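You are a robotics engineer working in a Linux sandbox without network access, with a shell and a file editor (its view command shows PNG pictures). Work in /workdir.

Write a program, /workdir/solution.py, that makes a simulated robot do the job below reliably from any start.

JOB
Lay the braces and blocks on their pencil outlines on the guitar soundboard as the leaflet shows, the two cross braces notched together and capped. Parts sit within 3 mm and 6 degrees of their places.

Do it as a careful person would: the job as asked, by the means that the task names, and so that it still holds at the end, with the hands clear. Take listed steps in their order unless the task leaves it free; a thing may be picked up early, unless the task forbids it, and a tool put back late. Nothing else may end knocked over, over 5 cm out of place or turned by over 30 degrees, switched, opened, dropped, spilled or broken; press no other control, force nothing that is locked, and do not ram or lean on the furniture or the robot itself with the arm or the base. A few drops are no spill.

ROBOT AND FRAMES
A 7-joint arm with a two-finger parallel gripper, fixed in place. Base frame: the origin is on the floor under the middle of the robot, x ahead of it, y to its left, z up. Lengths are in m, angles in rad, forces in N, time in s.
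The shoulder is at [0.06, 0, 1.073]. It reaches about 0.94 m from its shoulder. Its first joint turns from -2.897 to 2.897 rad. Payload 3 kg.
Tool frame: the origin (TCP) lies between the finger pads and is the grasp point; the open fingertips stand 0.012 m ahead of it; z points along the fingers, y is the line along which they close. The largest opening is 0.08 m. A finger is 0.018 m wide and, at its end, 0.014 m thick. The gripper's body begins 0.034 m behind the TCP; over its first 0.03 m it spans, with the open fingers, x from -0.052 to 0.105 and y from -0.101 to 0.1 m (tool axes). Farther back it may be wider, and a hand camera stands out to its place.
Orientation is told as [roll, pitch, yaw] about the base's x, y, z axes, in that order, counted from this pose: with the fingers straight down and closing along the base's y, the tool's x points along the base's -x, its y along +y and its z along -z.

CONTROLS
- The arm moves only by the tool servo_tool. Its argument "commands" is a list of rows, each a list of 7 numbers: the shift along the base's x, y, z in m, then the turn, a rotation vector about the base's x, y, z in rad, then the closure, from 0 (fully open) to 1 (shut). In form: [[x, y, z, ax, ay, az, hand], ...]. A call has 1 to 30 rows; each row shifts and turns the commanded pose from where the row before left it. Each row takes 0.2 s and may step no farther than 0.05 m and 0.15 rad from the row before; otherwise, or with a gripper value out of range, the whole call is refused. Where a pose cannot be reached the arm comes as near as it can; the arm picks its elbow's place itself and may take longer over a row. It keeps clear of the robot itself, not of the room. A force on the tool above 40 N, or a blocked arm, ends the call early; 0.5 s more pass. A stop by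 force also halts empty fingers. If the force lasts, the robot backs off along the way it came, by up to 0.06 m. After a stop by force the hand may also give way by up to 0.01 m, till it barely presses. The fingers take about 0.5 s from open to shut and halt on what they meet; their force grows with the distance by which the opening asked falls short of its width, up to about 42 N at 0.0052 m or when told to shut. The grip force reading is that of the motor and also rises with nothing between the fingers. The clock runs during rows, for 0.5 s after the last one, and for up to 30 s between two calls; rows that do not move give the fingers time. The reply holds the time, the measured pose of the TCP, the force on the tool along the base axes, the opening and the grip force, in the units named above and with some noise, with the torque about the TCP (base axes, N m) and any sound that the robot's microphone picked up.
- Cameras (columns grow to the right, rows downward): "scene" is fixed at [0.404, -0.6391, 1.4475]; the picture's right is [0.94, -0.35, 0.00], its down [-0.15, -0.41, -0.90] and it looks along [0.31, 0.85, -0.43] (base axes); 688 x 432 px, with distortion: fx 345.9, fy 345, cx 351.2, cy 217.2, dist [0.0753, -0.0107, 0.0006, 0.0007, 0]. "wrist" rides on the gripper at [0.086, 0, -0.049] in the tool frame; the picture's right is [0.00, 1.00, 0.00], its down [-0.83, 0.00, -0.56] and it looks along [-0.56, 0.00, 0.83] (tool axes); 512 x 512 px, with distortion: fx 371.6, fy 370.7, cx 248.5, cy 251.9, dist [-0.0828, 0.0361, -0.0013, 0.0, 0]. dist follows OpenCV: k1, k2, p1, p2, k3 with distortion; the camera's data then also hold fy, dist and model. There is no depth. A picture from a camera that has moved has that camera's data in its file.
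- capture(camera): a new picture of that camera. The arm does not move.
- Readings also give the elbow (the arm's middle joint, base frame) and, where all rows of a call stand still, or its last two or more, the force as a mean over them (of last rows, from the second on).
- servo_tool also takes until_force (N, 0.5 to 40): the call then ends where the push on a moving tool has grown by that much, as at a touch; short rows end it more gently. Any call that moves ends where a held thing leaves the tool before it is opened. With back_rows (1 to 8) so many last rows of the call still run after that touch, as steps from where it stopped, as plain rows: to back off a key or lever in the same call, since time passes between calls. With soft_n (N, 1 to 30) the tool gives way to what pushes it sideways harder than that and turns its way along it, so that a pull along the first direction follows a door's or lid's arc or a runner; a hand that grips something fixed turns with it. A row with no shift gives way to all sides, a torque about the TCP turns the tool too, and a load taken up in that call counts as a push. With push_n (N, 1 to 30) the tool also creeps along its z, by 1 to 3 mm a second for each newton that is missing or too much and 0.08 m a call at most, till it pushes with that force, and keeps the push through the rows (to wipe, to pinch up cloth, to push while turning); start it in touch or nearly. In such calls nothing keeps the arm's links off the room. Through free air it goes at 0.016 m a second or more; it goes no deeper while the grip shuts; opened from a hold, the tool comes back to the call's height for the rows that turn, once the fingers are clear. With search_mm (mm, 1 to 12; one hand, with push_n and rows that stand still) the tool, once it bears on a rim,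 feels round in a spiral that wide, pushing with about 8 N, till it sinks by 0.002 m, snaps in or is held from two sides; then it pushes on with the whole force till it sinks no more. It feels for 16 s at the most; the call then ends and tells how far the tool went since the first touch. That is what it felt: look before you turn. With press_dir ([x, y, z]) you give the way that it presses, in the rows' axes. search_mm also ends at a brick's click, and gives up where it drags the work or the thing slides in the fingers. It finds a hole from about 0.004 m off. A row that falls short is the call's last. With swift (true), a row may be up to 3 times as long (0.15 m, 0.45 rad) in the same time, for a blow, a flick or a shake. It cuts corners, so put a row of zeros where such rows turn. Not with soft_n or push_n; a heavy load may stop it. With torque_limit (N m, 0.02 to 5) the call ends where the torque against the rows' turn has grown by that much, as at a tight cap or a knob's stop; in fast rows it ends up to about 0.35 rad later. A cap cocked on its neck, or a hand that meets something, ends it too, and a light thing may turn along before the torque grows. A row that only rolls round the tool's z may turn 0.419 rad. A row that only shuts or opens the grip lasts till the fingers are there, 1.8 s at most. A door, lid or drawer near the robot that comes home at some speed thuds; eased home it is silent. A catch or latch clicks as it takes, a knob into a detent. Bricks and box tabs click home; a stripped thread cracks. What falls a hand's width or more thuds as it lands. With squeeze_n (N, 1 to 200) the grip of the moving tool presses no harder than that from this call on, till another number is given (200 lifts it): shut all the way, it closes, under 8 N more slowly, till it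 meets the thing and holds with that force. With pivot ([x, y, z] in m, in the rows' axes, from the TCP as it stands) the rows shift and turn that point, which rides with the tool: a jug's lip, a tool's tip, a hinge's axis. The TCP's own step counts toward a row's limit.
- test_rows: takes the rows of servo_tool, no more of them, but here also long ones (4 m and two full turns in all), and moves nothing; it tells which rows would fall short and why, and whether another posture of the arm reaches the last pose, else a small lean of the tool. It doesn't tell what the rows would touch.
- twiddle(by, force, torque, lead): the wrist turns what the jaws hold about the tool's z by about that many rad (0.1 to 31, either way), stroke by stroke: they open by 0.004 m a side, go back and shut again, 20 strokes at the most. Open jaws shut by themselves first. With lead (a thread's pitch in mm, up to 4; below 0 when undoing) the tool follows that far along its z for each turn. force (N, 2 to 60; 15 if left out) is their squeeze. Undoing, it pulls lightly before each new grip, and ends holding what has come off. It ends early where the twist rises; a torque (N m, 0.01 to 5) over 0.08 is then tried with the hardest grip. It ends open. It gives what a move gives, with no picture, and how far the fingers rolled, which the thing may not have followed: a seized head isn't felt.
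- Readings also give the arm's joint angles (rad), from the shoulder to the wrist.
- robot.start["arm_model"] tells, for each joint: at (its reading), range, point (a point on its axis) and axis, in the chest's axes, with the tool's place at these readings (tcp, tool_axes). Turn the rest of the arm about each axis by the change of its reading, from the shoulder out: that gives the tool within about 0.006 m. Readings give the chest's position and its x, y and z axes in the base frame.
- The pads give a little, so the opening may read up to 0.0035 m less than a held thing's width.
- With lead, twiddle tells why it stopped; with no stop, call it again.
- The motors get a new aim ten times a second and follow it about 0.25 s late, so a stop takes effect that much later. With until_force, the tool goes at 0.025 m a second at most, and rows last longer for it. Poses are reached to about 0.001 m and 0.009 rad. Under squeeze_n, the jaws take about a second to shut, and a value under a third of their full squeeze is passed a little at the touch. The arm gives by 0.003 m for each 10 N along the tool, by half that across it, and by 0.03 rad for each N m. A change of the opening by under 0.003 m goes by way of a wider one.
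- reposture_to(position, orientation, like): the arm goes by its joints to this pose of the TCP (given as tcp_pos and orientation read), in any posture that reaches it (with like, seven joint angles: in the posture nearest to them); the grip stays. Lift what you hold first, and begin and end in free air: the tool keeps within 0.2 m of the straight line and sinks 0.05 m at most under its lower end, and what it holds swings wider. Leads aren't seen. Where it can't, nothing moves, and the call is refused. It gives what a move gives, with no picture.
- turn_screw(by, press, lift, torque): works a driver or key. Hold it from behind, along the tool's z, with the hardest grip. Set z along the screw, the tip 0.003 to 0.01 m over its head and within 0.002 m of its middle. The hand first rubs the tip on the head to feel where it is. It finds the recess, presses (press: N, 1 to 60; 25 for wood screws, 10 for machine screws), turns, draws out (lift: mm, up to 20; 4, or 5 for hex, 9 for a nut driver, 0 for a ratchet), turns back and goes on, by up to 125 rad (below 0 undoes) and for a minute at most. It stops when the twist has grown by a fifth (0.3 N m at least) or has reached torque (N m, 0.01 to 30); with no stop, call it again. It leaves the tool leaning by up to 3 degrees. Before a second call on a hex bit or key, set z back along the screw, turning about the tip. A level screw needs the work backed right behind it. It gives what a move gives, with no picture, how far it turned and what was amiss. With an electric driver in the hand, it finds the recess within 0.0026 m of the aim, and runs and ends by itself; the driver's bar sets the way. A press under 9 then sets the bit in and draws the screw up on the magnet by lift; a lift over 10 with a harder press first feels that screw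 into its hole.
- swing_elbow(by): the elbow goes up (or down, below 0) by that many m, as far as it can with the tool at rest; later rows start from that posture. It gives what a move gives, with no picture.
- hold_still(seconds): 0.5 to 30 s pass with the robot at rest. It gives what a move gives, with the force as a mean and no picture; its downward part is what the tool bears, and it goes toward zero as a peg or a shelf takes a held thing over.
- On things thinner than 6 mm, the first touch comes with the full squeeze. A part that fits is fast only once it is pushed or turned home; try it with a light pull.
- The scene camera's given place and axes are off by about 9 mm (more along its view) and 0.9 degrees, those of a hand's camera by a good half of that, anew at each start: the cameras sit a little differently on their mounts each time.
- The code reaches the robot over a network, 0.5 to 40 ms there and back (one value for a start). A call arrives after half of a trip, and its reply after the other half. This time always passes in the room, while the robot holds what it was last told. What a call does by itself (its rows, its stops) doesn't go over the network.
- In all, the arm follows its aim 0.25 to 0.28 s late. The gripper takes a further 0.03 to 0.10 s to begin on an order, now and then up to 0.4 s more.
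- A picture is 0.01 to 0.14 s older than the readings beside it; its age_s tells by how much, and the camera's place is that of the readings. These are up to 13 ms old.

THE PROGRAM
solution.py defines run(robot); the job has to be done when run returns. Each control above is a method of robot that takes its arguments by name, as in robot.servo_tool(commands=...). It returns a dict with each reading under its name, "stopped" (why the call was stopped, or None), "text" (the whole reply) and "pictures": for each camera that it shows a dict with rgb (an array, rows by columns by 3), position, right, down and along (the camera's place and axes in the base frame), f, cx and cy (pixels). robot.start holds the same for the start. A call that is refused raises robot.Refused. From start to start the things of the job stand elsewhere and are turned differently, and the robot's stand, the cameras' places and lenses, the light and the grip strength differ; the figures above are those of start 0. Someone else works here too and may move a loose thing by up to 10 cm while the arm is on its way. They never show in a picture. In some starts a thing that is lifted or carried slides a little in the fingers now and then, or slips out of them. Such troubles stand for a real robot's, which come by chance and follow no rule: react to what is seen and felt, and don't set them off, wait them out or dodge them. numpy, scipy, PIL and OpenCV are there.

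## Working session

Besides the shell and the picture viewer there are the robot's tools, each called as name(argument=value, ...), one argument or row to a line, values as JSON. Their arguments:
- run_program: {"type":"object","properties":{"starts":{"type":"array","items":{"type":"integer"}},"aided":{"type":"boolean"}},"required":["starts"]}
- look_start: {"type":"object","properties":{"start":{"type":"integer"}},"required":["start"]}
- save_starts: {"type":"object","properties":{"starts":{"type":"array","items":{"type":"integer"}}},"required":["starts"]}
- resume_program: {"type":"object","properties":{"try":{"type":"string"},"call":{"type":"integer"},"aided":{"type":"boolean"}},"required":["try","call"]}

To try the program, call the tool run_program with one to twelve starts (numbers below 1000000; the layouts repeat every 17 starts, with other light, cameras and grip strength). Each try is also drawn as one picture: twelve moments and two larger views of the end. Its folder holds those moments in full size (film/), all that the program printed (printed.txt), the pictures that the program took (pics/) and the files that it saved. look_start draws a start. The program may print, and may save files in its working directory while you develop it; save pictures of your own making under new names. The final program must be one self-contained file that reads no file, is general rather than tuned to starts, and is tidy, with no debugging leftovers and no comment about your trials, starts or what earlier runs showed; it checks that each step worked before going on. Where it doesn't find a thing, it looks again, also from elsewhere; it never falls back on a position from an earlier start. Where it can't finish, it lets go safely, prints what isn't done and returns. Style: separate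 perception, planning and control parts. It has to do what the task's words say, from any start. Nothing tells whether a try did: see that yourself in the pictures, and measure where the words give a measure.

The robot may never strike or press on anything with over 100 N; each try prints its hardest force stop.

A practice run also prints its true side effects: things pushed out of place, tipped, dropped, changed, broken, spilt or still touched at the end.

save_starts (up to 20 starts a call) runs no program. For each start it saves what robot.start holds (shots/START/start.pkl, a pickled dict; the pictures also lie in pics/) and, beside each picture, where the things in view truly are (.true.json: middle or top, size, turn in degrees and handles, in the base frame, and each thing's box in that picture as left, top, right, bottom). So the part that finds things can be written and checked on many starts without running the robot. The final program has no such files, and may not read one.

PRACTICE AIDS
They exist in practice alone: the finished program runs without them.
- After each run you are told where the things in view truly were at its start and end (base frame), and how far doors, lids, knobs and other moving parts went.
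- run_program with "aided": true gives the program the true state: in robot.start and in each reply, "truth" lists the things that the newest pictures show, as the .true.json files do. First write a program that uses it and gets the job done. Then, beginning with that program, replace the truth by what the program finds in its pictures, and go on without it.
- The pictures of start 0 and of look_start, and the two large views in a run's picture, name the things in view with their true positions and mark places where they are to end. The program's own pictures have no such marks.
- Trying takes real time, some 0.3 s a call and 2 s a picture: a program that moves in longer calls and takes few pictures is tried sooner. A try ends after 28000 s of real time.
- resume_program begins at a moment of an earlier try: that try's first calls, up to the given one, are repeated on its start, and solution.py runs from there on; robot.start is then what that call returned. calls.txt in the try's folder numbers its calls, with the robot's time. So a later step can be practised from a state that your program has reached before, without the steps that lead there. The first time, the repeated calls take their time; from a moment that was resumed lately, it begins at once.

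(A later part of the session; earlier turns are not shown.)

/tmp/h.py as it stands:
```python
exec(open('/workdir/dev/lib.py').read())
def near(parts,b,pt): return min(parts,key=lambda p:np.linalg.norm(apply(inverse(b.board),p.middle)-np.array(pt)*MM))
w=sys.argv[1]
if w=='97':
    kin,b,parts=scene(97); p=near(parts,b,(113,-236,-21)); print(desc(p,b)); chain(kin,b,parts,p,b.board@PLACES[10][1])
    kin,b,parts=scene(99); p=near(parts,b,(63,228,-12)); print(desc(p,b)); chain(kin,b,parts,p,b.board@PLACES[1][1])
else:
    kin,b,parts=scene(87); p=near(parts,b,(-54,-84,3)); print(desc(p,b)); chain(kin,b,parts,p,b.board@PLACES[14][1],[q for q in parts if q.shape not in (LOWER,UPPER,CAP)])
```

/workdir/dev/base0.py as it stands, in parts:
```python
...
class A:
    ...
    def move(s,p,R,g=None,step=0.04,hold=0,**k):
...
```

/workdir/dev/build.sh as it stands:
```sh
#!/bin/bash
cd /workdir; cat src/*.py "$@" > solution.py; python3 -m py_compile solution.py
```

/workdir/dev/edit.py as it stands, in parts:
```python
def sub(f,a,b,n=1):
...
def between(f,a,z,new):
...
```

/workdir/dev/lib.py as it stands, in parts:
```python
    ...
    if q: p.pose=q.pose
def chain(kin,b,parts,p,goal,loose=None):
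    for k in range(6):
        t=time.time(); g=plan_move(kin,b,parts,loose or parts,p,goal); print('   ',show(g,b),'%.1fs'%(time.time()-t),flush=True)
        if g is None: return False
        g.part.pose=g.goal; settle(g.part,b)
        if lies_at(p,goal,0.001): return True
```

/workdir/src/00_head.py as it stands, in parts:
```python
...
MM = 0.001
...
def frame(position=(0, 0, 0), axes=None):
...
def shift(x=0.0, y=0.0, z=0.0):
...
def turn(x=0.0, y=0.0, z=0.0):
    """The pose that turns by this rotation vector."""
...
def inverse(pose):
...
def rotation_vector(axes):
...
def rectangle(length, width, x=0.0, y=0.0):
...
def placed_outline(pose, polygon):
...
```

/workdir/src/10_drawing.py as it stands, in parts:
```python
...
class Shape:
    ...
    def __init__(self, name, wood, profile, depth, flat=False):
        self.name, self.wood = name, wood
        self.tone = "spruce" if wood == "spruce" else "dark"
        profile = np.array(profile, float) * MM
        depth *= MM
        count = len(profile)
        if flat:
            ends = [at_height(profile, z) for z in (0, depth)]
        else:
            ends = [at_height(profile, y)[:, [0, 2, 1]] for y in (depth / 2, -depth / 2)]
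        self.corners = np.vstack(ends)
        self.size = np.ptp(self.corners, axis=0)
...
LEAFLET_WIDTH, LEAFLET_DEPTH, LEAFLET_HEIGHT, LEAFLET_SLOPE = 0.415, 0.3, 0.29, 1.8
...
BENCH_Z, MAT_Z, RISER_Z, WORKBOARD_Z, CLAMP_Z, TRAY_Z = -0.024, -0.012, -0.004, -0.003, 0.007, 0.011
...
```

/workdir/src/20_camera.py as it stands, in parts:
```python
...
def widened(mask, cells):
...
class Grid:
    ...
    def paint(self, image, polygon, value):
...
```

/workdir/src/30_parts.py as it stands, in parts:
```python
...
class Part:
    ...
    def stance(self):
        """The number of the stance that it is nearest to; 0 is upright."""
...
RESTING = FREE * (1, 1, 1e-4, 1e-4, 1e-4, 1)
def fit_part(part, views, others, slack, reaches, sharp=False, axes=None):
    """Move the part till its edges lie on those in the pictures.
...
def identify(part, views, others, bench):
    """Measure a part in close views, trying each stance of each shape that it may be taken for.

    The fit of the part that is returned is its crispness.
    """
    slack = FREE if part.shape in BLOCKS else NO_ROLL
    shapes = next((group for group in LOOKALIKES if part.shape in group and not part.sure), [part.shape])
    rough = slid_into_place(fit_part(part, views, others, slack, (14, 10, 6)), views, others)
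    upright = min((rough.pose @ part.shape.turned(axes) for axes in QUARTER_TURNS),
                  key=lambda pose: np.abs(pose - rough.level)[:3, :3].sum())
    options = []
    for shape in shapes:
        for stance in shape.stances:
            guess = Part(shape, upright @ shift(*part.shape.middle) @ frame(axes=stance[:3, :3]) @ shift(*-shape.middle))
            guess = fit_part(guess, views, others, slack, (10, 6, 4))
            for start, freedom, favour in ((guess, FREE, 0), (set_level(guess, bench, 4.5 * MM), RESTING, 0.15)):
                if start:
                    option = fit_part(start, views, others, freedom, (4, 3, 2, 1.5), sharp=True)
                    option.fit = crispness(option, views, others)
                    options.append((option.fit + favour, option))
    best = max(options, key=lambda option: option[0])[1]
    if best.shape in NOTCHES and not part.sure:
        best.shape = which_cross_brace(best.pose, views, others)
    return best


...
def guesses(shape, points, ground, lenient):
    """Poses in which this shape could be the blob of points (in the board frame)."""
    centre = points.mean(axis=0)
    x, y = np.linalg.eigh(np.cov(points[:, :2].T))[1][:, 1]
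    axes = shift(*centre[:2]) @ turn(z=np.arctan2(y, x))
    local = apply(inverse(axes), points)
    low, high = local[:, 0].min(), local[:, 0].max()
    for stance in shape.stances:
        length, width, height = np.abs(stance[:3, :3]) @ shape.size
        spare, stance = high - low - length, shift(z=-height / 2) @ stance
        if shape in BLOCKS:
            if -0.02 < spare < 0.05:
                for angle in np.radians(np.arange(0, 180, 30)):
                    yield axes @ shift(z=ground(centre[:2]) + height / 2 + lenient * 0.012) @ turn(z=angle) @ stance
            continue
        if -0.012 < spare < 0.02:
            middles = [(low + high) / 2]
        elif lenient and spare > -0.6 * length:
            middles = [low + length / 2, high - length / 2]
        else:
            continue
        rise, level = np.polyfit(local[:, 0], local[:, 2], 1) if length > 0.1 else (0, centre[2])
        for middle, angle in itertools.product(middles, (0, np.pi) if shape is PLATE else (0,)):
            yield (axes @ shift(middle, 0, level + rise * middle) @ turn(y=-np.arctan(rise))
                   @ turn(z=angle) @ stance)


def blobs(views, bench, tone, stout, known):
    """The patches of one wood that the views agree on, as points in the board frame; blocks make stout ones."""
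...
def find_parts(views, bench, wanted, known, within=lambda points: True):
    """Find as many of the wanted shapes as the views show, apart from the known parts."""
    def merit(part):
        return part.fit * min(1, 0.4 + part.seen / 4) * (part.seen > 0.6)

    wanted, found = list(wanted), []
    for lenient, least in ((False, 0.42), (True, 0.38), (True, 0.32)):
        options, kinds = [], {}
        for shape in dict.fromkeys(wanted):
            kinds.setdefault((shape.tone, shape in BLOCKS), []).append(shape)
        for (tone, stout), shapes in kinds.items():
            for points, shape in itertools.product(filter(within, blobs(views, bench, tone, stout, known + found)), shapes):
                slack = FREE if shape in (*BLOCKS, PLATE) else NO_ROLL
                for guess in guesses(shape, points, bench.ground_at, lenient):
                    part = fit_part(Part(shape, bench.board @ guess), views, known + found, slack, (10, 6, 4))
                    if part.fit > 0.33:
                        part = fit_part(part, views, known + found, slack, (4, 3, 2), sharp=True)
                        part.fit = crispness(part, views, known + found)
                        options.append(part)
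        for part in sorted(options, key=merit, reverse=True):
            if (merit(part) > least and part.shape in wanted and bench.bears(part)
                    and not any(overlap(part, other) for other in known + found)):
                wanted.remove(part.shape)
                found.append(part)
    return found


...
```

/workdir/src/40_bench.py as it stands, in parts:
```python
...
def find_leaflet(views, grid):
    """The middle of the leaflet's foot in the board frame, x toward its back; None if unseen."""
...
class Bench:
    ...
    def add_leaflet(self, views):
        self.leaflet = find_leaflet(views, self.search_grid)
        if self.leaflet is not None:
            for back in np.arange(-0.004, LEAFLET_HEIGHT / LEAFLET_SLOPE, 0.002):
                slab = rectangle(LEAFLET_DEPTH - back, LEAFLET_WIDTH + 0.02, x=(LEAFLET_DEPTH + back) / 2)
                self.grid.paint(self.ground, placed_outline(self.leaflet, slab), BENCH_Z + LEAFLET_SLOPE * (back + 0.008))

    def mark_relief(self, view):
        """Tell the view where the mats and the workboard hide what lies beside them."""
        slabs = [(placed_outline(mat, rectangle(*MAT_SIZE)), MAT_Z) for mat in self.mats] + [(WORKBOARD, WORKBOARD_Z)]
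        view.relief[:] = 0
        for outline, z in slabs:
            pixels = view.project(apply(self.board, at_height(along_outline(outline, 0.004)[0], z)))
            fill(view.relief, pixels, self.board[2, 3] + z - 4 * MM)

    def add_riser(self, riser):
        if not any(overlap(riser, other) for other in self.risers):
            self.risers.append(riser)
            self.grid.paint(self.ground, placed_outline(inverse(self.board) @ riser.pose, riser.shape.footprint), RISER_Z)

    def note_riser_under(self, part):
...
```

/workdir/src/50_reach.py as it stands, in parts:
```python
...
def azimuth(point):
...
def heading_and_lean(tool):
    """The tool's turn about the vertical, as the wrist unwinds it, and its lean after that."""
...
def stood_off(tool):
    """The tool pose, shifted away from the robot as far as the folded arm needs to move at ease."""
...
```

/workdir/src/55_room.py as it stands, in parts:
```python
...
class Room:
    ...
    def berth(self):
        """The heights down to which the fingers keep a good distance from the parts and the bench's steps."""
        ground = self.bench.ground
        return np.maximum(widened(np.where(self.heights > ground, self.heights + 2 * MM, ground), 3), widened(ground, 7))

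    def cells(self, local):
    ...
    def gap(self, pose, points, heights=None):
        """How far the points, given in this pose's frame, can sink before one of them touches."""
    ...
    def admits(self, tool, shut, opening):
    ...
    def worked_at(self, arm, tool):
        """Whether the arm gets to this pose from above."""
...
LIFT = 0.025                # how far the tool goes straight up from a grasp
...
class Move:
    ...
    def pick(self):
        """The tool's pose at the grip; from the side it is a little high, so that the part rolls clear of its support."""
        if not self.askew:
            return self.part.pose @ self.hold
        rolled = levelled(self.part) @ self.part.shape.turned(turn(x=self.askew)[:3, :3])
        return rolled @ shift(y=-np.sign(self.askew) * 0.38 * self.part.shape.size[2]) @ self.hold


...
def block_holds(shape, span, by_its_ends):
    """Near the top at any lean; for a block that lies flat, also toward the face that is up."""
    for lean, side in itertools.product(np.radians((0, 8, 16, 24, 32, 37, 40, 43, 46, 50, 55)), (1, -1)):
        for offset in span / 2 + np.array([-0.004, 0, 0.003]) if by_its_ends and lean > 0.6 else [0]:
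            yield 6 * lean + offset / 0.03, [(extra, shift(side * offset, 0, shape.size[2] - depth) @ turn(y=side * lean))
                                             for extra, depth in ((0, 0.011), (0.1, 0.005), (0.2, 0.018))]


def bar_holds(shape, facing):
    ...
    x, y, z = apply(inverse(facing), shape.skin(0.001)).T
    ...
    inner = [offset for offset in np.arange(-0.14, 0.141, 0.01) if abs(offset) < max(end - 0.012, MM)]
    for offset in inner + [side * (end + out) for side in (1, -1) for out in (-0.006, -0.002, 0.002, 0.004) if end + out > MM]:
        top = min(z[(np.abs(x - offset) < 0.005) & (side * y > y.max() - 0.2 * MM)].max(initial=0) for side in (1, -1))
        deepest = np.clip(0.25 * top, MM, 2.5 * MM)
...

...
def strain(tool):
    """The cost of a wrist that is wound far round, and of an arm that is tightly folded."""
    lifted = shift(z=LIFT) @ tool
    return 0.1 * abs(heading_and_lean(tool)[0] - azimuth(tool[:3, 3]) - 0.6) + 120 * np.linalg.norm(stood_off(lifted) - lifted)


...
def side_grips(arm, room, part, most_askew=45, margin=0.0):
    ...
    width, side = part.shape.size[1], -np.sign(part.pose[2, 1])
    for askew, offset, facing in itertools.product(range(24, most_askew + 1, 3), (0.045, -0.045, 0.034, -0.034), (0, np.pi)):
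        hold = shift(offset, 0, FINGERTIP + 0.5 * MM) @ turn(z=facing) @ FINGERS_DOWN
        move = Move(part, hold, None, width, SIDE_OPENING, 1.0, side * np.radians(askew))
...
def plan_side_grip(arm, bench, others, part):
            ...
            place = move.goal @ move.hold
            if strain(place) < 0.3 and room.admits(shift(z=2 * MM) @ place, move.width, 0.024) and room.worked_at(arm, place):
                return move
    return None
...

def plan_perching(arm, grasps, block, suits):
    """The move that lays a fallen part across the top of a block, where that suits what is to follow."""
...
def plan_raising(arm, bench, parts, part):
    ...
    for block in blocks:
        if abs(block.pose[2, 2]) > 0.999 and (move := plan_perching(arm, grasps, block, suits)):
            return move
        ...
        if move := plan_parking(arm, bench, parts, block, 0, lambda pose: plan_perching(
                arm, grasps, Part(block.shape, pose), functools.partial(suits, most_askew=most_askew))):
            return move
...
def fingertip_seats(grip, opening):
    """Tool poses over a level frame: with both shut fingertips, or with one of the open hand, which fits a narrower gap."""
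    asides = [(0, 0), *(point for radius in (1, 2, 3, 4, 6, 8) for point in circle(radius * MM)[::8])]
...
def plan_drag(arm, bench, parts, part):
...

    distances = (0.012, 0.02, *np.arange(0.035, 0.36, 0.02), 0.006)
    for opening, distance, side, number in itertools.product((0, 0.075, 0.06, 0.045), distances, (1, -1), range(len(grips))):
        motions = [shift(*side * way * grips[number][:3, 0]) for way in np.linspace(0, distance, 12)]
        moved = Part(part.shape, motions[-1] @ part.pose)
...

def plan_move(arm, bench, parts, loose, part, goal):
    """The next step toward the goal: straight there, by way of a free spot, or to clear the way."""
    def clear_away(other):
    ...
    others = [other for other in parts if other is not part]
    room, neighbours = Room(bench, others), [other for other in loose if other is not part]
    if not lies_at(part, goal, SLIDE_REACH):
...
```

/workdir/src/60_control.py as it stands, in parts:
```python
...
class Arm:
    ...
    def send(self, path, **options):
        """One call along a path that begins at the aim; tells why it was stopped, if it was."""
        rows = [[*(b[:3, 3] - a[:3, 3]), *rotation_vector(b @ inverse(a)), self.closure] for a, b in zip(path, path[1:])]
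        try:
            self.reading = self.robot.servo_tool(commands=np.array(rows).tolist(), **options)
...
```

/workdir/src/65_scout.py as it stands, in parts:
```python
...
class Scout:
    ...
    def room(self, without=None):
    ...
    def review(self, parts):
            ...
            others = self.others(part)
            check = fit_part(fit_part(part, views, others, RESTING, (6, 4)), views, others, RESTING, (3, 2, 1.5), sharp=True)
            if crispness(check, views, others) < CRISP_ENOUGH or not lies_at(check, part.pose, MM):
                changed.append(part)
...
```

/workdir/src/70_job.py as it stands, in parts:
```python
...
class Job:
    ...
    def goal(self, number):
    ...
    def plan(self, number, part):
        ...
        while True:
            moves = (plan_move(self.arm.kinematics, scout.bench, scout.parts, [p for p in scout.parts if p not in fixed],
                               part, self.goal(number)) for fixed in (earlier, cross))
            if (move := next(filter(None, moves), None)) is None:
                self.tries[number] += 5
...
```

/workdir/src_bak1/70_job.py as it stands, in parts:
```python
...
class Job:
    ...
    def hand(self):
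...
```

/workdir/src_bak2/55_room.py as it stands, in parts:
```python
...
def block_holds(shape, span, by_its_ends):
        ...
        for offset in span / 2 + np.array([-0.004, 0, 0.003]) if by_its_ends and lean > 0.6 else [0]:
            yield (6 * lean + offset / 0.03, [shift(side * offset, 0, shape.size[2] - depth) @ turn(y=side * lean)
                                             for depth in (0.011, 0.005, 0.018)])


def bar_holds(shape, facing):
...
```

```bash
cd /workdir; cat > /tmp/e6.py <<'EOF'
exec(open('/workdir/dev/edit.py').read())
S='/workdir/src/'
J=S+'70_job.py'; R=S+'55_room.py'; P=S+'30_parts.py'; B=S+'40_bench.py'; C=S+'60_control.py'; SC=S+'65_scout.py'; D=S+'10_drawing.py'
sub(D,'''        self.name, self.wood = name, wood
        self.tone = "spruce" if wood == "spruce" else "dark"
''','''        self.name, self.tone = name, "spruce" if wood == "spruce" else "dark"
''')
sub(P,"length, width, height = np.abs(stance[:3, :3]) @ shape.size","length, _, height = np.abs(stance[:3, :3]) @ shape.size")
sub(P,'''            guess = Part(shape, upright @ shift(*part.shape.middle) @ frame(axes=stance[:3, :3]) @ shift(*-shape.middle))
''','''            guess = Part(shape, upright @ frame(part.shape.middle, stance[:3, :3]) @ shift(*-shape.middle))
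''')
sub(P,'''            for points, shape in itertools.product(filter(within, blobs(views, bench, tone, stout, known + found)), shapes):
''','''            patches = filter(within, blobs(views, bench, tone, stout, known + found))
            for points, shape in itertools.product(patches, shapes):
''')
between(B,'        self.leaflet = find_leaflet','    def mark_relief','''        foot = find_leaflet(views, self.search_grid)
        if foot is not None:
            for back in np.arange(-0.004, LEAFLET_HEIGHT / LEAFLET_SLOPE, 0.002):
                slab = rectangle(LEAFLET_DEPTH - back, LEAFLET_WIDTH + 0.02, x=(LEAFLET_DEPTH + back) / 2)
                self.grid.paint(self.ground, placed_outline(foot, slab), BENCH_Z + LEAFLET_SLOPE * (back + 0.008))

''')
sub(B,'''            self.grid.paint(self.ground, placed_outline(inverse(self.board) @ riser.pose, riser.shape.footprint), RISER_Z)
''','''            outline = placed_outline(inverse(self.board) @ riser.pose, riser.shape.footprint)
            self.grid.paint(self.ground, outline, RISER_Z)
''')
sub(R,'''        return np.maximum(widened(np.where(self.heights > ground, self.heights + 2 * MM, ground), 3), widened(ground, 7))
''','''        padded = np.where(self.heights > ground, self.heights + 2 * MM, ground)
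        return np.maximum(widened(padded, 3), widened(ground, 7))
''')
sub(R,"from the side it is a little high, so that the part rolls clear of its support.","from the side it is a little high, so the part rolls clear of its support.")
sub(R,'''            yield 6 * lean + offset / 0.03, [(extra, shift(side * offset, 0, shape.size[2] - depth) @ turn(y=side * lean))
                                             for extra, depth in ((0, 0.011), (0.1, 0.005), (0.2, 0.018))]
''','''            yield (6 * lean + offset / 0.03,
                   [(extra, shift(side * offset, 0, shape.size[2] - depth) @ turn(y=side * lean))
                    for extra, depth in ((0, 0.011), (0.1, 0.005), (0.2, 0.018))])
''')
sub(R,'''    for offset in inner + [side * (end + out) for side in (1, -1) for out in (-0.006, -0.002, 0.002, 0.004) if end + out > MM]:
''','''    outer = [side * (end + out) for side in (1, -1) for out in (-0.006, -0.002, 0.002, 0.004) if end + out > MM]
    for offset in inner + outer:
''')
sub(R,'''    lifted = shift(z=LIFT) @ tool
    return 0.1 * abs(heading_and_lean(tool)[0] - azimuth(tool[:3, 3]) - 0.6) + 120 * np.linalg.norm(stood_off(lifted) - lifted)
''','''    lifted, winding = shift(z=LIFT) @ tool, heading_and_lean(tool)[0] - azimuth(tool[:3, 3]) - 0.6
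    return 0.1 * abs(winding) + 120 * np.linalg.norm(stood_off(lifted) - lifted)
''')
sub(R,'''    for askew, offset, facing in itertools.product(range(24, most_askew + 1, 3), (0.045, -0.045, 0.034, -0.034), (0, np.pi)):
''','''    offsets = (0.045, -0.045, 0.034, -0.034)
    for askew, offset, facing in itertools.product(range(24, most_askew + 1, 3), offsets, (0, np.pi)):
''')
sub(R,'''            if strain(place) < 0.3 and room.admits(shift(z=2 * MM) @ place, move.width, 0.024) and room.worked_at(arm, place):
''','''            if (strain(place) < 0.3 and room.admits(shift(z=2 * MM) @ place, move.width, 0.024)
                    and room.worked_at(arm, place)):
''')
sub(R,"Tool poses over a level frame: with both shut fingertips, or with one of the open hand, which fits a narrower gap.","Tool poses over a level frame: with both shut fingertips, or for a narrower gap with one of the open hand.")
sub(R,'''    distances = (0.012, 0.02, *np.arange(0.035, 0.36, 0.02), 0.006)
    for opening, distance, side, number in itertools.product((0, 0.075, 0.06, 0.045), distances, (1, -1), range(len(grips))):
''','''    openings, distances = (0, 0.075, 0.06, 0.045), (0.012, 0.02, *np.arange(0.035, 0.36, 0.02), 0.006)
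    for opening, distance, side, number in itertools.product(openings, distances, (1, -1), range(len(grips))):
''')
sub(R,"def plan_perching(arm, grasps, block, suits):","def plan_perching(grasps, block, suits):")
sub(R,"plan_perching(arm, grasps, block, suits))","plan_perching(grasps, block, suits))")
sub(R,"                arm, grasps, Part(block.shape, pose),","                grasps, Part(block.shape, pose),")
sub(C,'''        rows = [[*(b[:3, 3] - a[:3, 3]), *rotation_vector(b @ inverse(a)), self.closure] for a, b in zip(path, path[1:])]
''','''        rows = [[*(b - a)[:3, 3], *rotation_vector(b @ inverse(a)), self.closure] for a, b in zip(path, path[1:])]
''')
sub(SC,'''            check = fit_part(fit_part(part, views, others, RESTING, (6, 4)), views, others, RESTING, (3, 2, 1.5), sharp=True)
''','''            rough = fit_part(part, views, others, RESTING, (6, 4))
            check = fit_part(rough, views, others, RESTING, (3, 2, 1.5), sharp=True)
''')
sub(J,'''            moves = (plan_move(self.arm.kinematics, scout.bench, scout.parts, [p for p in scout.parts if p not in fixed],
                               part, self.goal(number)) for fixed in (earlier, cross))
''','''            moves = (plan_move(self.arm.kinematics, scout.bench, scout.parts, fixed, part, self.goal(number))
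                     for fixed in (earlier, cross))
''')
sub(R,'''def plan_move(arm, bench, parts, loose, part, goal):
    """The next step toward the goal: straight there, by way of a free spot, or to clear the way."""''','''def plan_move(arm, bench, parts, fixed, part, goal):
    """The next step toward the goal: straight there, by way of a free spot, or to clear away what isn't fixed."""''')
sub(R,"[other for other in loose if other is not part]","[other for other in others if other not in fixed]")
sub('/workdir/dev/lib.py',"def chain(kin,b,parts,p,goal,loose=None):","def chain(kin,b,parts,p,goal,fixed=()):")
sub('/workdir/dev/lib.py',"loose or parts","fixed")
EOF
python3 /tmp/e6.py; dev/build.sh; awk 'length>120{print FILENAME": "$0}' src/*.py; sed -i 's/\[q for q in parts if q.shape not in (LOWER,UPPER,CAP)\]/[q for q in parts if q.shape in (LOWER,UPPER,CAP)]/' /tmp/h.py; timeout 400 python3 /tmp/h.py 97 > /tmp/a97 2>&1 & timeout 400 python3 /tmp/h.py 87; wait; cat /tmp/a97; rm -f runs/026_start*/pics/*.png
```

```text
finger brace [-54.2 -83.6   3. ] up [-0.  1. -0.]
    bridge plate ->  [-24.  395.3 -10. ] up [0. 0. 1.] hold [ 0.  0. 13.] lean 0/0 w 32/44 cost 0.2 2.3s
    long tone bar ->  [-24.  290.3  -6. ] up [0. 0. 1.] hold [-10.    0.   14.5] lean 0/0 w 6/18 cost 0.8 4.5s
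    finger brace ->  [ -90.2 -432.    47. ] up [-0.  1. -0.] hold [ 0.  11.7  5. ] lean 0/0 w 10/22 cost 0.8 7.4s
    finger brace ->  [ 123.  -429.6   -2.2] up [0.   0.37 0.93] hold [ 0.  10.4  6.4] lean 52/16 w 50/62 cost 8.7 4.1s
    finger brace ->  [-98.  -46.5   5. ] up [0. 0. 1.] hold [-10.    0.   14.5] lean 0/0 w 6/18 cost 0.8 0.2s
long tone bar [ 112.8 -236.5  -21. ] up [ 0. -1.  0.]
    DRAG long tone bar [ 112.8 -236.5  -21. ] up [ 0. -1.  0.] at [ 112.8 -240.5   -6. ] to [ 118.8 -240.5   -6. ] open 0.00 6.0s
    long tone bar ->  [-180.8 -158.8   35. ] up [ 0. -1. -0.] hold [-60.  -10.5   6. ] lean 0/0 w 12/24 cost 5.1 0.4s
    long tone bar ->  [-63.2 428.8  -3.1] up [0.   0.14 0.99] hold [45.   0.  12.5] lean 90/8 w 6/50 cost 1.0 askew 39 0.3s
    long tone bar ->  [ -17. -148.    6.] up [0. 0. 1.] hold [-0.   0.  14.5] lean 0/0 w 6/18 cost 0.2 0.2s
bridge plate [ 63.3 228.  -12.7] up [-0.    0.62  0.79]
    None 6.8s
```

run_program(
  starts=[1005,1006,1007,1008,1009,1010,1011,1012,1015,1016,1017,1019],
)

```text
start 1005: the program ran to its end; ended at 1409 s after 1101 calls; force stops 0; side effects: none; picture: runs/027_start1005/film.png
truly, at the start (base frame, m): rosewood bridge plate middle [0.333, 0.623, 0.762], turned -45.0 degrees; wide flat brace middle [0.29, 0.645, 0.762], turned 45.0 degrees; soundhole strip middle [0.196, 0.553, 0.763], turned 45.0 degrees; soundhole strip middle [0.146, 0.504, 0.763], turned 45.0 degrees; short soundhole block middle [0.216, 0.658, 0.756], turned -74.0 degrees; lower cross brace middle [0.174, 0.663, 0.759], turned 45.0 degrees; upper cross brace middle [0.2, 0.749, 0.747], turned -137.0 degrees; rosewood lap cap middle [0.237, 0.528, 0.762], turned 45.0 degrees; thick upper bar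 middle [0.798, 0.11, 0.76], turned 45.0 degrees; long tone bar middle [0.769, 0.139, 0.758], turned 45.0 degrees; long tone bar middle [0.739, 0.169, 0.758], turned 45.0 degrees; neck block middle [0.699, 0.0, 0.78], turned -166.0 degrees; tail block middle [0.647, 0.062, 0.78], turned -87.0 degrees; finger brace middle [0.747, 0.253, 0.757], turned 45.0 degrees; finger brace middle [0.69, 0.197, 0.757], turned 45.0 degrees; finger brace middle [0.634, 0.14, 0.757], turned 45.0 degrees
truly, at the end (base frame, m): rosewood bridge plate middle [0.495, 0.331, 0.766], turned -45.0 degrees; wide flat brace middle [0.355, 0.472, 0.766], turned 45.0 degrees; soundhole strip middle [0.43, 0.47, 0.767], turned 135.0 degrees; soundhole strip middle [0.357, 0.397, 0.767], turned 135.0 degrees; short soundhole block middle [0.44, 0.387, 0.768], turned -135.0 degrees; lower cross brace middle [0.485, 0.371, 0.771], turned 2.0 degrees; upper cross brace middle [0.456, 0.342, 0.771], turned -93.0 degrees; rosewood lap cap middle [0.457, 0.369, 0.781], turned 3.0 degrees; thick upper bar middle [0.37, 0.457, 0.772], turned 45.0 degrees; long tone bar middle [0.55, 0.252, 0.77], turned 30.0 degrees; long tone bar middle [0.546, 0.297, 0.77], turned 33.0 degrees; neck block middle [0.335, 0.492, 0.792], turned 135.0 degrees; tail block middle [0.596, 0.232, 0.792], turned -45.0 degrees; finger brace middle [0.421, 0.267, 0.769], turned -3.0 degrees; finger brace middle [0.56, 0.406, 0.769], turned 93.0 degrees; finger brace middle [0.518, 0.404, 0.769], turned 93.0 degrees
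Trying again: the finger brace has been moved.
Trying again: the finger brace isn't where it was seen.
All parts lie on their outlines.

start 1006: the program ran to its end; ended at 1343 s after 1015 calls; force stops 0; side effects: none; picture: runs/027_start1006/film.png
truly, at the start (base frame, m): rosewood bridge plate middle [0.258, 0.622, 0.762], turned -45.0 degrees; wide flat brace middle [0.215, 0.643, 0.762], turned 45.0 degrees; soundhole strip middle [0.122, 0.55, 0.763], turned 45.0 degrees; soundhole strip middle [0.072, 0.501, 0.763], turned 45.0 degrees; short soundhole block middle [0.088, 0.448, 0.756], turned 3.0 degrees; lower cross brace middle [0.101, 0.686, 0.759], turned 44.0 degrees; upper cross brace middle [0.024, 0.689, 0.747], turned 49.0 degrees; rosewood lap cap middle [0.163, 0.526, 0.762], turned 45.0 degrees; thick upper bar middle [0.802, 0.168, 0.76], turned -128.0 degrees; long tone bar middle [0.631, 0.03, 0.758], turned -46.0 degrees; long tone bar middle [0.668, 0.169, 0.758], turned 45.0 degrees; neck block middle [0.685, 0.08, 0.78], turned 9.0 degrees; tail block middle [0.54, 0.016, 0.78], turned 11.0 degrees; finger brace middle [0.676, 0.253, 0.757], turned 45.0 degrees; finger brace middle [0.619, 0.197, 0.757], turned 45.0 degrees; finger brace middle [0.563, 0.14, 0.757], turned 45.0 degrees
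truly, at the end (base frame, m): rosewood bridge plate middle [0.425, 0.331, 0.766], turned -45.0 degrees; wide flat brace middle [0.284, 0.472, 0.766], turned 45.0 degrees; soundhole strip middle [0.36, 0.47, 0.767], turned 135.0 degrees; soundhole strip middle [0.287, 0.397, 0.767], turned 135.0 degrees; short soundhole block middle [0.369, 0.387, 0.768], turned -135.0 degrees; lower cross brace middle [0.415, 0.371, 0.771], turned 3.0 degrees; upper cross brace middle [0.385, 0.342, 0.771], turned -93.0 degrees; rosewood lap cap middle [0.387, 0.369, 0.781], turned 3.0 degrees; thick upper bar middle [0.3, 0.457, 0.772], turned -135.0 degrees; long tone bar middle [0.479, 0.253, 0.77], turned 30.0 degrees; long tone bar middle [0.476, 0.296, 0.77], turned 33.0 degrees; neck block middle [0.264, 0.493, 0.792], turned -45.0 degrees; tail block middle [0.525, 0.232, 0.792], turned -45.0 degrees; finger brace middle [0.489, 0.406, 0.769], turned 93.0 degrees; finger brace middle [0.447, 0.403, 0.769], turned 93.0 degrees; finger brace middle [0.353, 0.309, 0.769], turned -3.0 degrees
All parts lie on their outlines.

start 1007: the program ran to its end; ended at 1475 s after 1157 calls; force stops 0; side effects: none; picture: runs/027_start1007/film.png
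truly, at the start (base frame, m): rosewood bridge plate middle [0.632, 0.362, 0.762], turned -88.0 degrees; wide flat brace middle [0.616, 0.407, 0.762], turned 2.0 degrees; soundhole strip middle [0.484, 0.402, 0.763], turned 2.0 degrees; soundhole strip middle [0.414, 0.399, 0.763], turned 2.0 degrees; short soundhole block middle [0.388, 0.538, 0.744], turned -178.0 degrees; lower cross brace middle [0.509, 0.475, 0.76], turned -5.0 degrees; upper cross brace middle [0.518, 0.574, 0.747], turned -177.0 degrees; rosewood lap cap middle [0.498, 0.356, 0.762], turned 2.0 degrees; thick upper bar middle [0.592, -0.337, 0.76], turned 0.0 degrees; long tone bar middle [0.592, -0.295, 0.758], turned 0.0 degrees; long tone bar middle [0.592, -0.253, 0.758], turned 0.0 degrees; neck block middle [0.396, -0.303, 0.78], turned 61.0 degrees; tail block middle [0.74, -0.229, 0.768], turned -90.0 degrees; finger brace middle [0.657, -0.199, 0.757], turned 0.0 degrees; finger brace middle [0.577, -0.199, 0.757], turned 0.0 degrees; finger brace middle [0.497, -0.199, 0.757], turned 0.0 degrees
truly, at the end (base frame, m): 
Trying again: the part slipped out of the fingers.
All parts lie on their outlines.

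start 1008: the program ran to its end; ended at 1285 s after 991 calls; force stops 0; side effects: none; picture: runs/027_start1008/film.png
truly, at the start (base frame, m): rosewood bridge plate middle [0.522, 0.207, 0.762], turned -90.0 degrees; wide flat brace middle [0.507, 0.253, 0.762], turned 0.0 degrees; soundhole strip middle [0.375, 0.253, 0.763], turned 0.0 degrees; soundhole strip middle [0.305, 0.253, 0.763], turned 0.0 degrees; lower cross brace middle [0.437, 0.347, 0.759], turned 0.0 degrees; upper cross brace middle [0.504, 0.286, 0.759], turned 3.0 degrees; rosewood lap cap middle [0.387, 0.207, 0.762], turned 0.0 degrees; thick upper bar middle [0.546, -0.462, 0.76], turned 160.0 degrees; long tone bar middle [0.643, -0.275, 0.746], turned -96.0 degrees; long tone bar middle [0.492, -0.403, 0.758], turned 0.0 degrees; neck block middle [0.305, -0.436, 0.78], turned -15.0 degrees; tail block middle [0.351, -0.567, 0.768], turned 129.0 degrees; finger brace middle [0.557, -0.349, 0.757], turned 0.0 degrees; finger brace middle [0.477, -0.349, 0.757], turned 0.0 degrees; finger brace middle [0.397, -0.349, 0.757], turned 0.0 degrees; finger brace middle [0.317, -0.349, 0.757], turned 0.0 degrees
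truly, at the end (base frame, m): rosewood bridge plate middle [0.435, -0.116, 0.766], turned -90.0 degrees; wide flat brace middle [0.435, 0.084, 0.766], turned 0.0 degrees; soundhole strip middle [0.487, 0.029, 0.767], turned 90.0 degrees; soundhole strip middle [0.383, 0.028, 0.767], turned 90.0 degrees; short soundhole block middle [0.436, -0.036, 0.768], turned 0.0 degrees; lower cross brace middle [0.456, -0.081, 0.771], turned -43.0 degrees; upper cross brace middle [0.415, -0.08, 0.771], turned -138.0 degrees; rosewood lap cap middle [0.435, -0.063, 0.781], turned -42.0 degrees; thick upper bar middle [0.436, 0.061, 0.772], turned -180.0 degrees; long tone bar middle [0.419, -0.21, 0.77], turned 165.0 degrees; long tone bar middle [0.445, -0.176, 0.77], turned -12.0 degrees; neck block middle [0.435, 0.113, 0.792], turned 90.0 degrees; tail block middle [0.435, -0.257, 0.792], turned 90.0 degrees; finger brace middle [0.534, -0.108, 0.769], turned 48.0 degrees; finger brace middle [0.502, -0.08, 0.769], turned 48.0 degrees; finger brace middle [0.369, -0.081, 0.769], turned -48.0 degrees
All parts lie on their outlines.

start 1009: the program ran to its end; ended at 1356 s after 1029 calls; force stops 0; side effects: none; picture: runs/027_start1009/film.png
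truly, at the start (base frame, m): rosewood bridge plate middle [0.563, 0.262, 0.762], turned -97.0 degrees; wide flat brace middle [0.554, 0.31, 0.762], turned -7.0 degrees; soundhole strip middle [0.423, 0.326, 0.763], turned -7.0 degrees; soundhole strip middle [0.353, 0.334, 0.763], turned -7.0 degrees; short soundhole block middle [0.296, 0.105, 0.744], turned -134.0 degrees; lower cross brace middle [0.571, 0.454, 0.748], turned 162.0 degrees; upper cross brace middle [0.506, 0.391, 0.759], turned 180.0 degrees; rosewood lap cap middle [0.429, 0.279, 0.762], turned -7.0 degrees; thick upper bar middle [0.551, -0.447, 0.76], turned -174.0 degrees; long tone bar middle [0.542, -0.395, 0.758], turned 0.0 degrees; long tone bar middle [0.498, -0.35, 0.758], turned -3.0 degrees; neck block middle [0.373, -0.483, 0.776], turned -138.0 degrees; tail block middle [0.283, -0.37, 0.749], turned 0.0 degrees; finger brace middle [0.607, -0.299, 0.757], turned 0.0 degrees; finger brace middle [0.527, -0.299, 0.757], turned 0.0 degrees; finger brace middle [0.447, -0.299, 0.757], turned 0.0 degrees
truly, at the end (base frame, m): rosewood bridge plate middle [0.485, -0.067, 0.766], turned -90.0 degrees; wide flat brace middle [0.486, 0.134, 0.766], turned 0.0 degrees; soundhole strip middle [0.434, 0.079, 0.767], turned -90.0 degrees; lower cross brace middle [0.506, -0.031, 0.771], turned -42.0 degrees; upper cross brace middle [0.465, -0.031, 0.771], turned -138.0 degrees; thick upper bar middle [0.485, 0.111, 0.772], turned 180.0 degrees; long tone bar middle [0.468, -0.16, 0.77], turned -15.0 degrees; long tone bar middle [0.496, -0.127, 0.77], turned -13.0 degrees; tail block middle [0.485, -0.207, 0.792], turned 90.0 degrees; finger brace middle [0.583, -0.058, 0.769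], turned 48.0 degrees; finger brace middle [0.418, -0.031, 0.769], turned -48.0 degrees; finger brace middle [0.387, -0.058, 0.769], turned -48.0 degrees; guitar soundboard middle [0.485, -0.02, 0.753], turned -90.0 degrees; tone bar board middle [0.487, -0.365, 0.746], turned -90.0 degrees; bracing leaflet middle [0.807, -0.08, 0.873], turned -90.0 degrees; blue mini plug middle [0.724, -0.352, 0.745], turned 90.0 degrees
Trying again: the short soundhole block has been moved.
Trying again: the short soundhole block isn't where it was seen.
All parts lie on their outlines.

start 1010: the program ran to its end; ended at 1478 s after 1098 calls; force stops 0; side effects: none; picture: runs/027_start1010/film.png
truly, at the start (base frame, m): rosewood bridge plate middle [0.329, 0.622, 0.762], turned -45.0 degrees; wide flat brace middle [0.286, 0.643, 0.762], turned 45.0 degrees; soundhole strip middle [0.192, 0.55, 0.763], turned 45.0 degrees; soundhole strip middle [0.143, 0.501, 0.763], turned 45.0 degrees; short soundhole block middle [0.344, 0.22, 0.744], turned 74.0 degrees; lower cross brace middle [0.11, 0.723, 0.748], turned 26.0 degrees; upper cross brace middle [0.186, 0.648, 0.759], turned 39.0 degrees; rosewood lap cap middle [0.233, 0.526, 0.762], turned 45.0 degrees; thick upper bar middle [0.798, 0.11, 0.76], turned 45.0 degrees; long tone bar middle [0.769, 0.139, 0.758], turned 45.0 degrees; long tone bar middle [0.569, -0.013, 0.743], turned -39.0 degrees; neck block middle [0.814, 0.006, 0.768], turned 20.0 degrees; tail block middle [0.765, -0.041, 0.768], turned -113.0 degrees; finger brace middle [0.747, 0.253, 0.757], turned 45.0 degrees; finger brace middle [0.69, 0.197, 0.757], turned 45.0 degrees; finger brace middle [0.634, 0.14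, 0.757], turned 45.0 degrees
truly, at the end (base frame, m): rosewood bridge plate middle [0.496, 0.332, 0.766], turned -45.0 degrees; wide flat brace middle [0.354, 0.473, 0.766], turned 45.0 degrees; soundhole strip middle [0.431, 0.47, 0.767], turned 135.0 degrees; short soundhole block middle [0.44, 0.388, 0.768], turned 45.0 degrees; lower cross brace middle [0.485, 0.372, 0.771], turned 3.0 degrees; upper cross brace middle [0.456, 0.342, 0.771], turned -93.0 degrees; rosewood lap cap middle [0.458, 0.37, 0.781], turned 3.0 degrees; thick upper bar middle [0.37, 0.457, 0.772], turned 45.0 degrees; long tone bar middle [0.547, 0.296, 0.77], turned 33.0 degrees; long tone bar middle [0.55, 0.253, 0.77], turned 30.0 degrees; neck block middle [0.335, 0.493, 0.792], turned -45.0 degrees; tail block middle [0.595, 0.232, 0.792], turned -45.0 degrees; finger brace middle [0.56, 0.406, 0.769], turned 93.0 degrees; finger brace middle [0.518, 0.404, 0.769], turned 93.0 degrees; finger brace middle [0.424, 0.31, 0.769], turned -3.0 degrees; guitar soundboard middle [0.463, 0.364, 0.753], turned -45.0 degrees
Trying again: the part slipped out of the fingers.
All parts lie on their outlines.

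start 1011: the program ran to its end; ended at 1324 s after 1031 calls; force stops 0; side effects: none; picture: runs/027_start1011/film.png
truly, at the start (base frame, m): rosewood bridge plate middle [0.696, 0.375, 0.762], turned -87.0 degrees; wide flat brace middle [0.679, 0.421, 0.762], turned 3.0 degrees; soundhole strip middle [0.547, 0.413, 0.763], turned 3.0 degrees; soundhole strip middle [0.477, 0.409, 0.763], turned 3.0 degrees; lower cross brace middle [0.406, 0.449, 0.748], turned 89.0 degrees; upper cross brace middle [0.546, 0.596, 0.756], turned 67.0 degrees; thick upper bar middle [0.642, -0.337, 0.76], turned 0.0 degrees; long tone bar middle [0.642, -0.295, 0.758], turned 0.0 degrees; long tone bar middle [0.642, -0.253, 0.758], turned 0.0 degrees; neck block middle [0.497, -0.38, 0.776], turned 142.0 degrees; tail block middle [0.591, -0.428, 0.768], turned 21.0 degrees; finger brace middle [0.707, -0.199, 0.757], turned 0.0 degrees; finger brace middle [0.627, -0.199, 0.757], turned 0.0 degrees; finger brace middle [0.547, -0.199, 0.757], turned 0.0 degrees; finger brace middle [0.467, -0.199, 0.757], turned 0.0 degrees; tone bar board middle [0.587, -0.265, 0.746], turned -90.0 degrees
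truly, at the end (base frame, m): rosewood bridge plate middle [0.585, 0.034, 0.766], turned -89.0 degrees; wide flat brace middle [0.586, 0.234, 0.766], turned 0.0 degrees; soundhole strip middle [0.637, 0.179, 0.767], turned 90.0 degrees; soundhole strip middle [0.533, 0.178, 0.767], turned 90.0 degrees; lower cross brace middle [0.606, 0.069, 0.771], turned -43.0 degrees; upper cross brace middle [0.564, 0.069, 0.771], turned -138.0 degrees; rosewood lap cap middle [0.586, 0.088, 0.781], turned -42.0 degrees; thick upper bar middle [0.584, 0.211, 0.772], turned 0.0 degrees; long tone bar middle [0.568, -0.059, 0.77], turned -15.0 degrees; long tone bar middle [0.597, -0.027, 0.77], turned -12.0 degrees; neck block middle [0.585, 0.262, 0.792], turned 90.0 degrees; tail block middle [0.584, -0.107, 0.792], turned 90.0 degrees; finger brace middle [0.683, 0.041, 0.769], turned 48.0 degrees; finger brace middle [0.652, 0.069, 0.769], turned 48.0 degrees; finger brace middle [0.519, 0.07, 0.769], turned 132.0 degrees; finger brace middle [0.487, 0.041, 0.769], turned -48.0 degrees
All parts lie on their outlines.

start 1012: the program ran to its end; ended at 1425 s after 1058 calls; force stops 0; side effects: none; picture: runs/027_start1012/film.png
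truly, at the start (base frame, m): rosewood bridge plate middle [0.292, 0.648, 0.762], turned -45.0 degrees; wide flat brace middle [0.249, 0.67, 0.762], turned 45.0 degrees; soundhole strip middle [0.155, 0.578, 0.763], turned 45.0 degrees; soundhole strip middle [0.105, 0.528, 0.763], turned 45.0 degrees; short soundhole block middle [0.081, 0.674, 0.756], turned -138.0 degrees; lower cross brace middle [0.108, 0.775, 0.748], turned -135.0 degrees; upper cross brace middle [0.164, 0.657, 0.759], turned 45.0 degrees; rosewood lap cap middle [0.196, 0.553, 0.762], turned 45.0 degrees; thick upper bar middle [0.614, 0.154, 0.76], turned 44.0 degrees; long tone bar middle [0.733, 0.175, 0.758], turned 45.0 degrees; long tone bar middle [0.562, 0.013, 0.746], turned 132.0 degrees; neck block middle [0.71, -0.013, 0.768], turned -154.0 degrees; tail block middle [0.65, 0.071, 0.78], turned 29.0 degrees; finger brace middle [0.711, 0.288, 0.757], turned 45.0 degrees; finger brace middle [0.655, 0.232, 0.757], turned 45.0 degrees; finger brace middle [0.598, 0.175, 0.757], turned 45.0 degrees
truly, at the end (base frame, m): rosewood bridge plate middle [0.46, 0.367, 0.766], turned -45.0 degrees; wide flat brace middle [0.319, 0.509, 0.766], turned 45.0 degrees; soundhole strip middle [0.395, 0.506, 0.767], turned 135.0 degrees; soundhole strip middle [0.322, 0.432, 0.767], turned 135.0 degrees; short soundhole block middle [0.404, 0.423, 0.768], turned -135.0 degrees; lower cross brace middle [0.451, 0.407, 0.771], turned 3.0 degrees; upper cross brace middle [0.421, 0.377, 0.771], turned -93.0 degrees; rosewood lap cap middle [0.422, 0.406, 0.781], turned 3.0 degrees; thick upper bar middle [0.336, 0.493, 0.772], turned 45.0 degrees; long tone bar middle [0.512, 0.331, 0.77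], turned 32.0 degrees; long tone bar middle [0.514, 0.288, 0.77], turned 30.0 degrees; neck block middle [0.299, 0.529, 0.792], turned 135.0 degrees; tail block middle [0.559, 0.267, 0.792], turned -45.0 degrees; finger brace middle [0.524, 0.441, 0.769], turned 93.0 degrees; finger brace middle [0.483, 0.439, 0.769], turned 93.0 degrees; finger brace middle [0.388, 0.345, 0.769], turned -3.0 degrees
All parts lie on their outlines.

start 1015: the program ran to its end; ended at 1292 s after 981 calls; force stops 0; side effects: none; picture: runs/027_start1015/film.png
truly, at the start (base frame, m): rosewood bridge plate middle [0.612, 0.318, 0.762], turned -92.0 degrees; wide flat brace middle [0.598, 0.364, 0.762], turned -2.0 degrees; soundhole strip middle [0.467, 0.369, 0.763], turned -2.0 degrees; soundhole strip middle [0.397, 0.372, 0.763], turned -2.0 degrees; lower cross brace middle [0.497, 0.538, 0.748], turned 6.0 degrees; upper cross brace middle [0.591, 0.395, 0.759], turned 0.0 degrees; rosewood lap cap middle [0.477, 0.323, 0.762], turned -2.0 degrees; thick upper bar middle [0.612, -0.387, 0.76], turned -4.0 degrees; long tone bar middle [0.592, -0.345, 0.758], turned 0.0 degrees; long tone bar middle [0.526, -0.29, 0.758], turned -180.0 degrees; neck block middle [0.528, -0.452, 0.768], turned -97.0 degrees; tail block middle [0.354, -0.121, 0.768], turned -178.0 degrees; finger brace middle [0.657, -0.249, 0.757], turned 0.0 degrees; finger brace middle [0.577, -0.249, 0.757], turned 0.0 degrees; finger brace middle [0.497, -0.249, 0.757], turned 0.0 degrees; finger brace middle [0.417, -0.249, 0.757], turned 0.0 degrees
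truly, at the end (base frame, m): rosewood bridge plate middle [0.536, -0.016, 0.766], turned -90.0 degrees; wide flat brace middle [0.535, 0.184, 0.766], turned 0.0 degrees; soundhole strip middle [0.587, 0.128, 0.767], turned 90.0 degrees; soundhole strip middle [0.484, 0.128, 0.767], turned 90.0 degrees; short soundhole block middle [0.535, 0.063, 0.768], turned 0.0 degrees; lower cross brace middle [0.556, 0.019, 0.771], turned -43.0 degrees; upper cross brace middle [0.515, 0.019, 0.771], turned -138.0 degrees; rosewood lap cap middle [0.535, 0.038, 0.781], turned -42.0 degrees; thick upper bar middle [0.536, 0.161, 0.772], turned 0.0 degrees; long tone bar middle [0.518, -0.11, 0.77], turned -15.0 degrees; long tone bar middle [0.546, -0.076, 0.77], turned 167.0 degrees; neck block middle [0.536, 0.212, 0.792], turned -90.0 degrees; tail block middle [0.535, -0.157, 0.792], turned 90.0 degrees; finger brace middle [0.633, -0.009, 0.769], turned 48.0 degrees; finger brace middle [0.603, 0.019, 0.769], turned 48.0 degrees; finger brace middle [0.468, 0.02, 0.769], turned -48.0 degrees
Trying again: the part slipped out of the fingers.
All parts lie on their outlines.

start 1016: the program ran to its end; ended at 1282 s after 990 calls; force stops 0; side effects: none; picture: runs/027_start1016/film.png
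truly, at the start (base frame, m): rosewood bridge plate middle [0.26, 0.731, 0.762], turned -36.0 degrees; wide flat brace middle [0.214, 0.746, 0.762], turned 54.0 degrees; soundhole strip middle [0.136, 0.64, 0.763], turned 54.0 degrees; soundhole strip middle [0.094, 0.584, 0.763], turned 54.0 degrees; short soundhole block middle [0.127, 0.532, 0.756], turned 27.0 degrees; lower cross brace middle [0.023, 0.73, 0.756], turned -145.0 degrees; upper cross brace middle [0.097, 0.691, 0.759], turned 54.0 degrees; rosewood lap cap middle [0.18, 0.623, 0.762], turned 54.0 degrees; thick upper bar middle [0.763, 0.145, 0.76], turned 45.0 degrees; long tone bar middle [0.774, -0.043, 0.746], turned 52.0 degrees; long tone bar middle [0.704, 0.204, 0.758], turned 45.0 degrees; neck block middle [0.582, -0.005, 0.777], turned 165.0 degrees; tail block middle [0.716, -0.011, 0.748], turned 113.0 degrees; finger brace middle [0.711, 0.288, 0.757], turned 45.0 degrees; finger brace middle [0.655, 0.232, 0.757], turned 45.0 degrees; finger brace middle [0.598, 0.175, 0.757], turned 45.0 degrees
truly, at the end (base frame, m): rosewood bridge plate middle [0.46, 0.367, 0.766], turned -45.0 degrees; wide flat brace middle [0.32, 0.509, 0.766], turned 45.0 degrees; soundhole strip middle [0.396, 0.505, 0.767], turned 135.0 degrees; soundhole strip middle [0.322, 0.433, 0.767], turned 135.0 degrees; short soundhole block middle [0.405, 0.423, 0.768], turned -135.0 degrees; lower cross brace middle [0.451, 0.407, 0.771], turned 3.0 degrees; upper cross brace middle [0.421, 0.377, 0.771], turned -93.0 degrees; rosewood lap cap middle [0.423, 0.405, 0.781], turned 3.0 degrees; thick upper bar middle [0.335, 0.492, 0.772], turned 45.0 degrees; long tone bar middle [0.515, 0.288, 0.77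], turned 30.0 degrees; long tone bar middle [0.511, 0.331, 0.77], turned 33.0 degrees; neck block middle [0.299, 0.528, 0.792], turned 135.0 degrees; tail block middle [0.56, 0.267, 0.792], turned 135.0 degrees; finger brace middle [0.525, 0.441, 0.769], turned 93.0 degrees; finger brace middle [0.483, 0.439, 0.769], turned 93.0 degrees; finger brace middle [0.388, 0.345, 0.769], turned -3.0 degrees
All parts lie on their outlines.

start 1017: the program ran to its end; ended at 1495 s after 1183 calls; force stops 0; side effects: none; picture: runs/027_start1017/film.png
truly, at the start (base frame, m): rosewood bridge plate middle [0.251, 0.535, 0.762], turned -46.0 degrees; wide flat brace middle [0.208, 0.558, 0.762], turned 44.0 degrees; soundhole strip middle [0.113, 0.466, 0.763], turned 44.0 degrees; soundhole strip middle [0.063, 0.417, 0.763], turned 44.0 degrees; short soundhole block middle [0.169, 0.25, 0.744], turned -123.0 degrees; lower cross brace middle [0.092, 0.577, 0.759], turned 44.0 degrees; upper cross brace middle [0.123, 0.545, 0.759], turned 44.0 degrees; rosewood lap cap middle [0.154, 0.441, 0.762], turned 44.0 degrees; thick upper bar middle [0.728, 0.039, 0.76], turned 45.0 degrees; long tone bar middle [0.698, 0.069, 0.758], turned 45.0 degrees; long tone bar middle [0.772, 0.19, 0.757], turned -126.0 degrees; neck block middle [0.745, -0.078, 0.768], turned 15.0 degrees; tail block middle [0.346, 0.075, 0.768], turned -124.0 degrees; finger brace middle [0.676, 0.182, 0.757], turned 45.0 degrees; finger brace middle [0.619, 0.126, 0.757], turned 45.0 degrees; finger brace middle [0.563, 0.069, 0.757], turned 45.0 degrees
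truly, at the end (base frame, m): rosewood bridge plate middle [0.425, 0.262, 0.766], turned -45.0 degrees; wide flat brace middle [0.284, 0.403, 0.766], turned 45.0 degrees; soundhole strip middle [0.361, 0.399, 0.767], turned 135.0 degrees; soundhole strip middle [0.286, 0.326, 0.767], turned 135.0 degrees; short soundhole block middle [0.369, 0.317, 0.768], turned -135.0 degrees; lower cross brace middle [0.415, 0.301, 0.771], turned 3.0 degrees; upper cross brace middle [0.385, 0.271, 0.771], turned -93.0 degrees; rosewood lap cap middle [0.387, 0.298, 0.781], turned 3.0 degrees; thick upper bar middle [0.301, 0.386, 0.772], turned 45.0 degrees; long tone bar middle [0.476, 0.225, 0.77], turned 33.0 degrees; long tone bar middle [0.48, 0.183, 0.77], turned -150.0 degrees; neck block middle [0.264, 0.423, 0.792], turned 135.0 degrees; tail block middle [0.525, 0.161, 0.792], turned -45.0 degrees; finger brace middle [0.489, 0.336, 0.769], turned 93.0 degrees; finger brace middle [0.447, 0.333, 0.769], turned 93.0 degrees; finger brace middle [0.352, 0.239, 0.769], turned -3.0 degrees
Trying again: the part slipped out of the fingers.
All parts lie on their outlines.

start 1019: the program ran to its end; ended at 1303 s after 1035 calls; force stops 0; side effects: none; picture: runs/027_start1019/film.png
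truly, at the start (base frame, m): rosewood bridge plate middle [0.572, 0.357, 0.762], turned -90.0 degrees; wide flat brace middle [0.557, 0.403, 0.762], turned 0.0 degrees; soundhole strip middle [0.425, 0.403, 0.763], turned 0.0 degrees; soundhole strip middle [0.355, 0.403, 0.763], turned 0.0 degrees; short soundhole block middle [0.329, 0.366, 0.756], turned 123.0 degrees; lower cross brace middle [0.475, 0.559, 0.748], turned -174.0 degrees; upper cross brace middle [0.592, 0.459, 0.759], turned 173.0 degrees; rosewood lap cap middle [0.437, 0.357, 0.762], turned 0.0 degrees; thick upper bar middle [0.483, -0.415, 0.756], turned -94.0 degrees; long tone bar middle [0.701, -0.237, 0.752], turned 108.0 degrees; long tone bar middle [0.446, -0.167, 0.758], turned -2.0 degrees; neck block middle [0.337, -0.293, 0.78], turned -172.0 degrees; tail block middle [0.349, -0.395, 0.768], turned -14.0 degrees; finger brace middle [0.607, -0.199, 0.757], turned 0.0 degrees; finger brace middle [0.527, -0.199, 0.757], turned 0.0 degrees; finger brace middle [0.447, -0.199, 0.757], turned 0.0 degrees
truly, at the end (base frame, m): rosewood bridge plate middle [0.485, 0.034, 0.766], turned -90.0 degrees; lower cross brace middle [0.506, 0.069, 0.771], turned -42.0 degrees; upper cross brace middle [0.464, 0.069, 0.771], turned -138.0 degrees; rosewood lap cap middle [0.485, 0.088, 0.781], turned -42.0 degrees; long tone bar middle [0.468, -0.06, 0.77], turned -15.0 degrees; long tone bar middle [0.496, -0.027, 0.77], turned 168.0 degrees; tail block middle [0.486, -0.107, 0.792], turned 90.0 degrees; finger brace middle [0.583, 0.041, 0.769], turned 48.0 degrees; finger brace middle [0.553, 0.07, 0.769], turned 48.0 degrees; finger brace middle [0.418, 0.069, 0.769], turned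 132.0 degrees; finger brace middle [0.387, 0.041, 0.769], turned -49.0 degrees; guitar soundboard middle [0.485, 0.08, 0.753], turned -90.0 degrees; tone bar board middle [0.487, -0.265, 0.746], turned -90.0 degrees; blue mini plug middle [0.724, -0.252, 0.745], turned 90.0 degrees; blue mini plug middle [0.724, -0.288, 0.745], turned 90.0 degrees; bracing leaflet middle [0.812, 0.117, 0.873], turned -86.0 degrees
All parts lie on their outlines.
```

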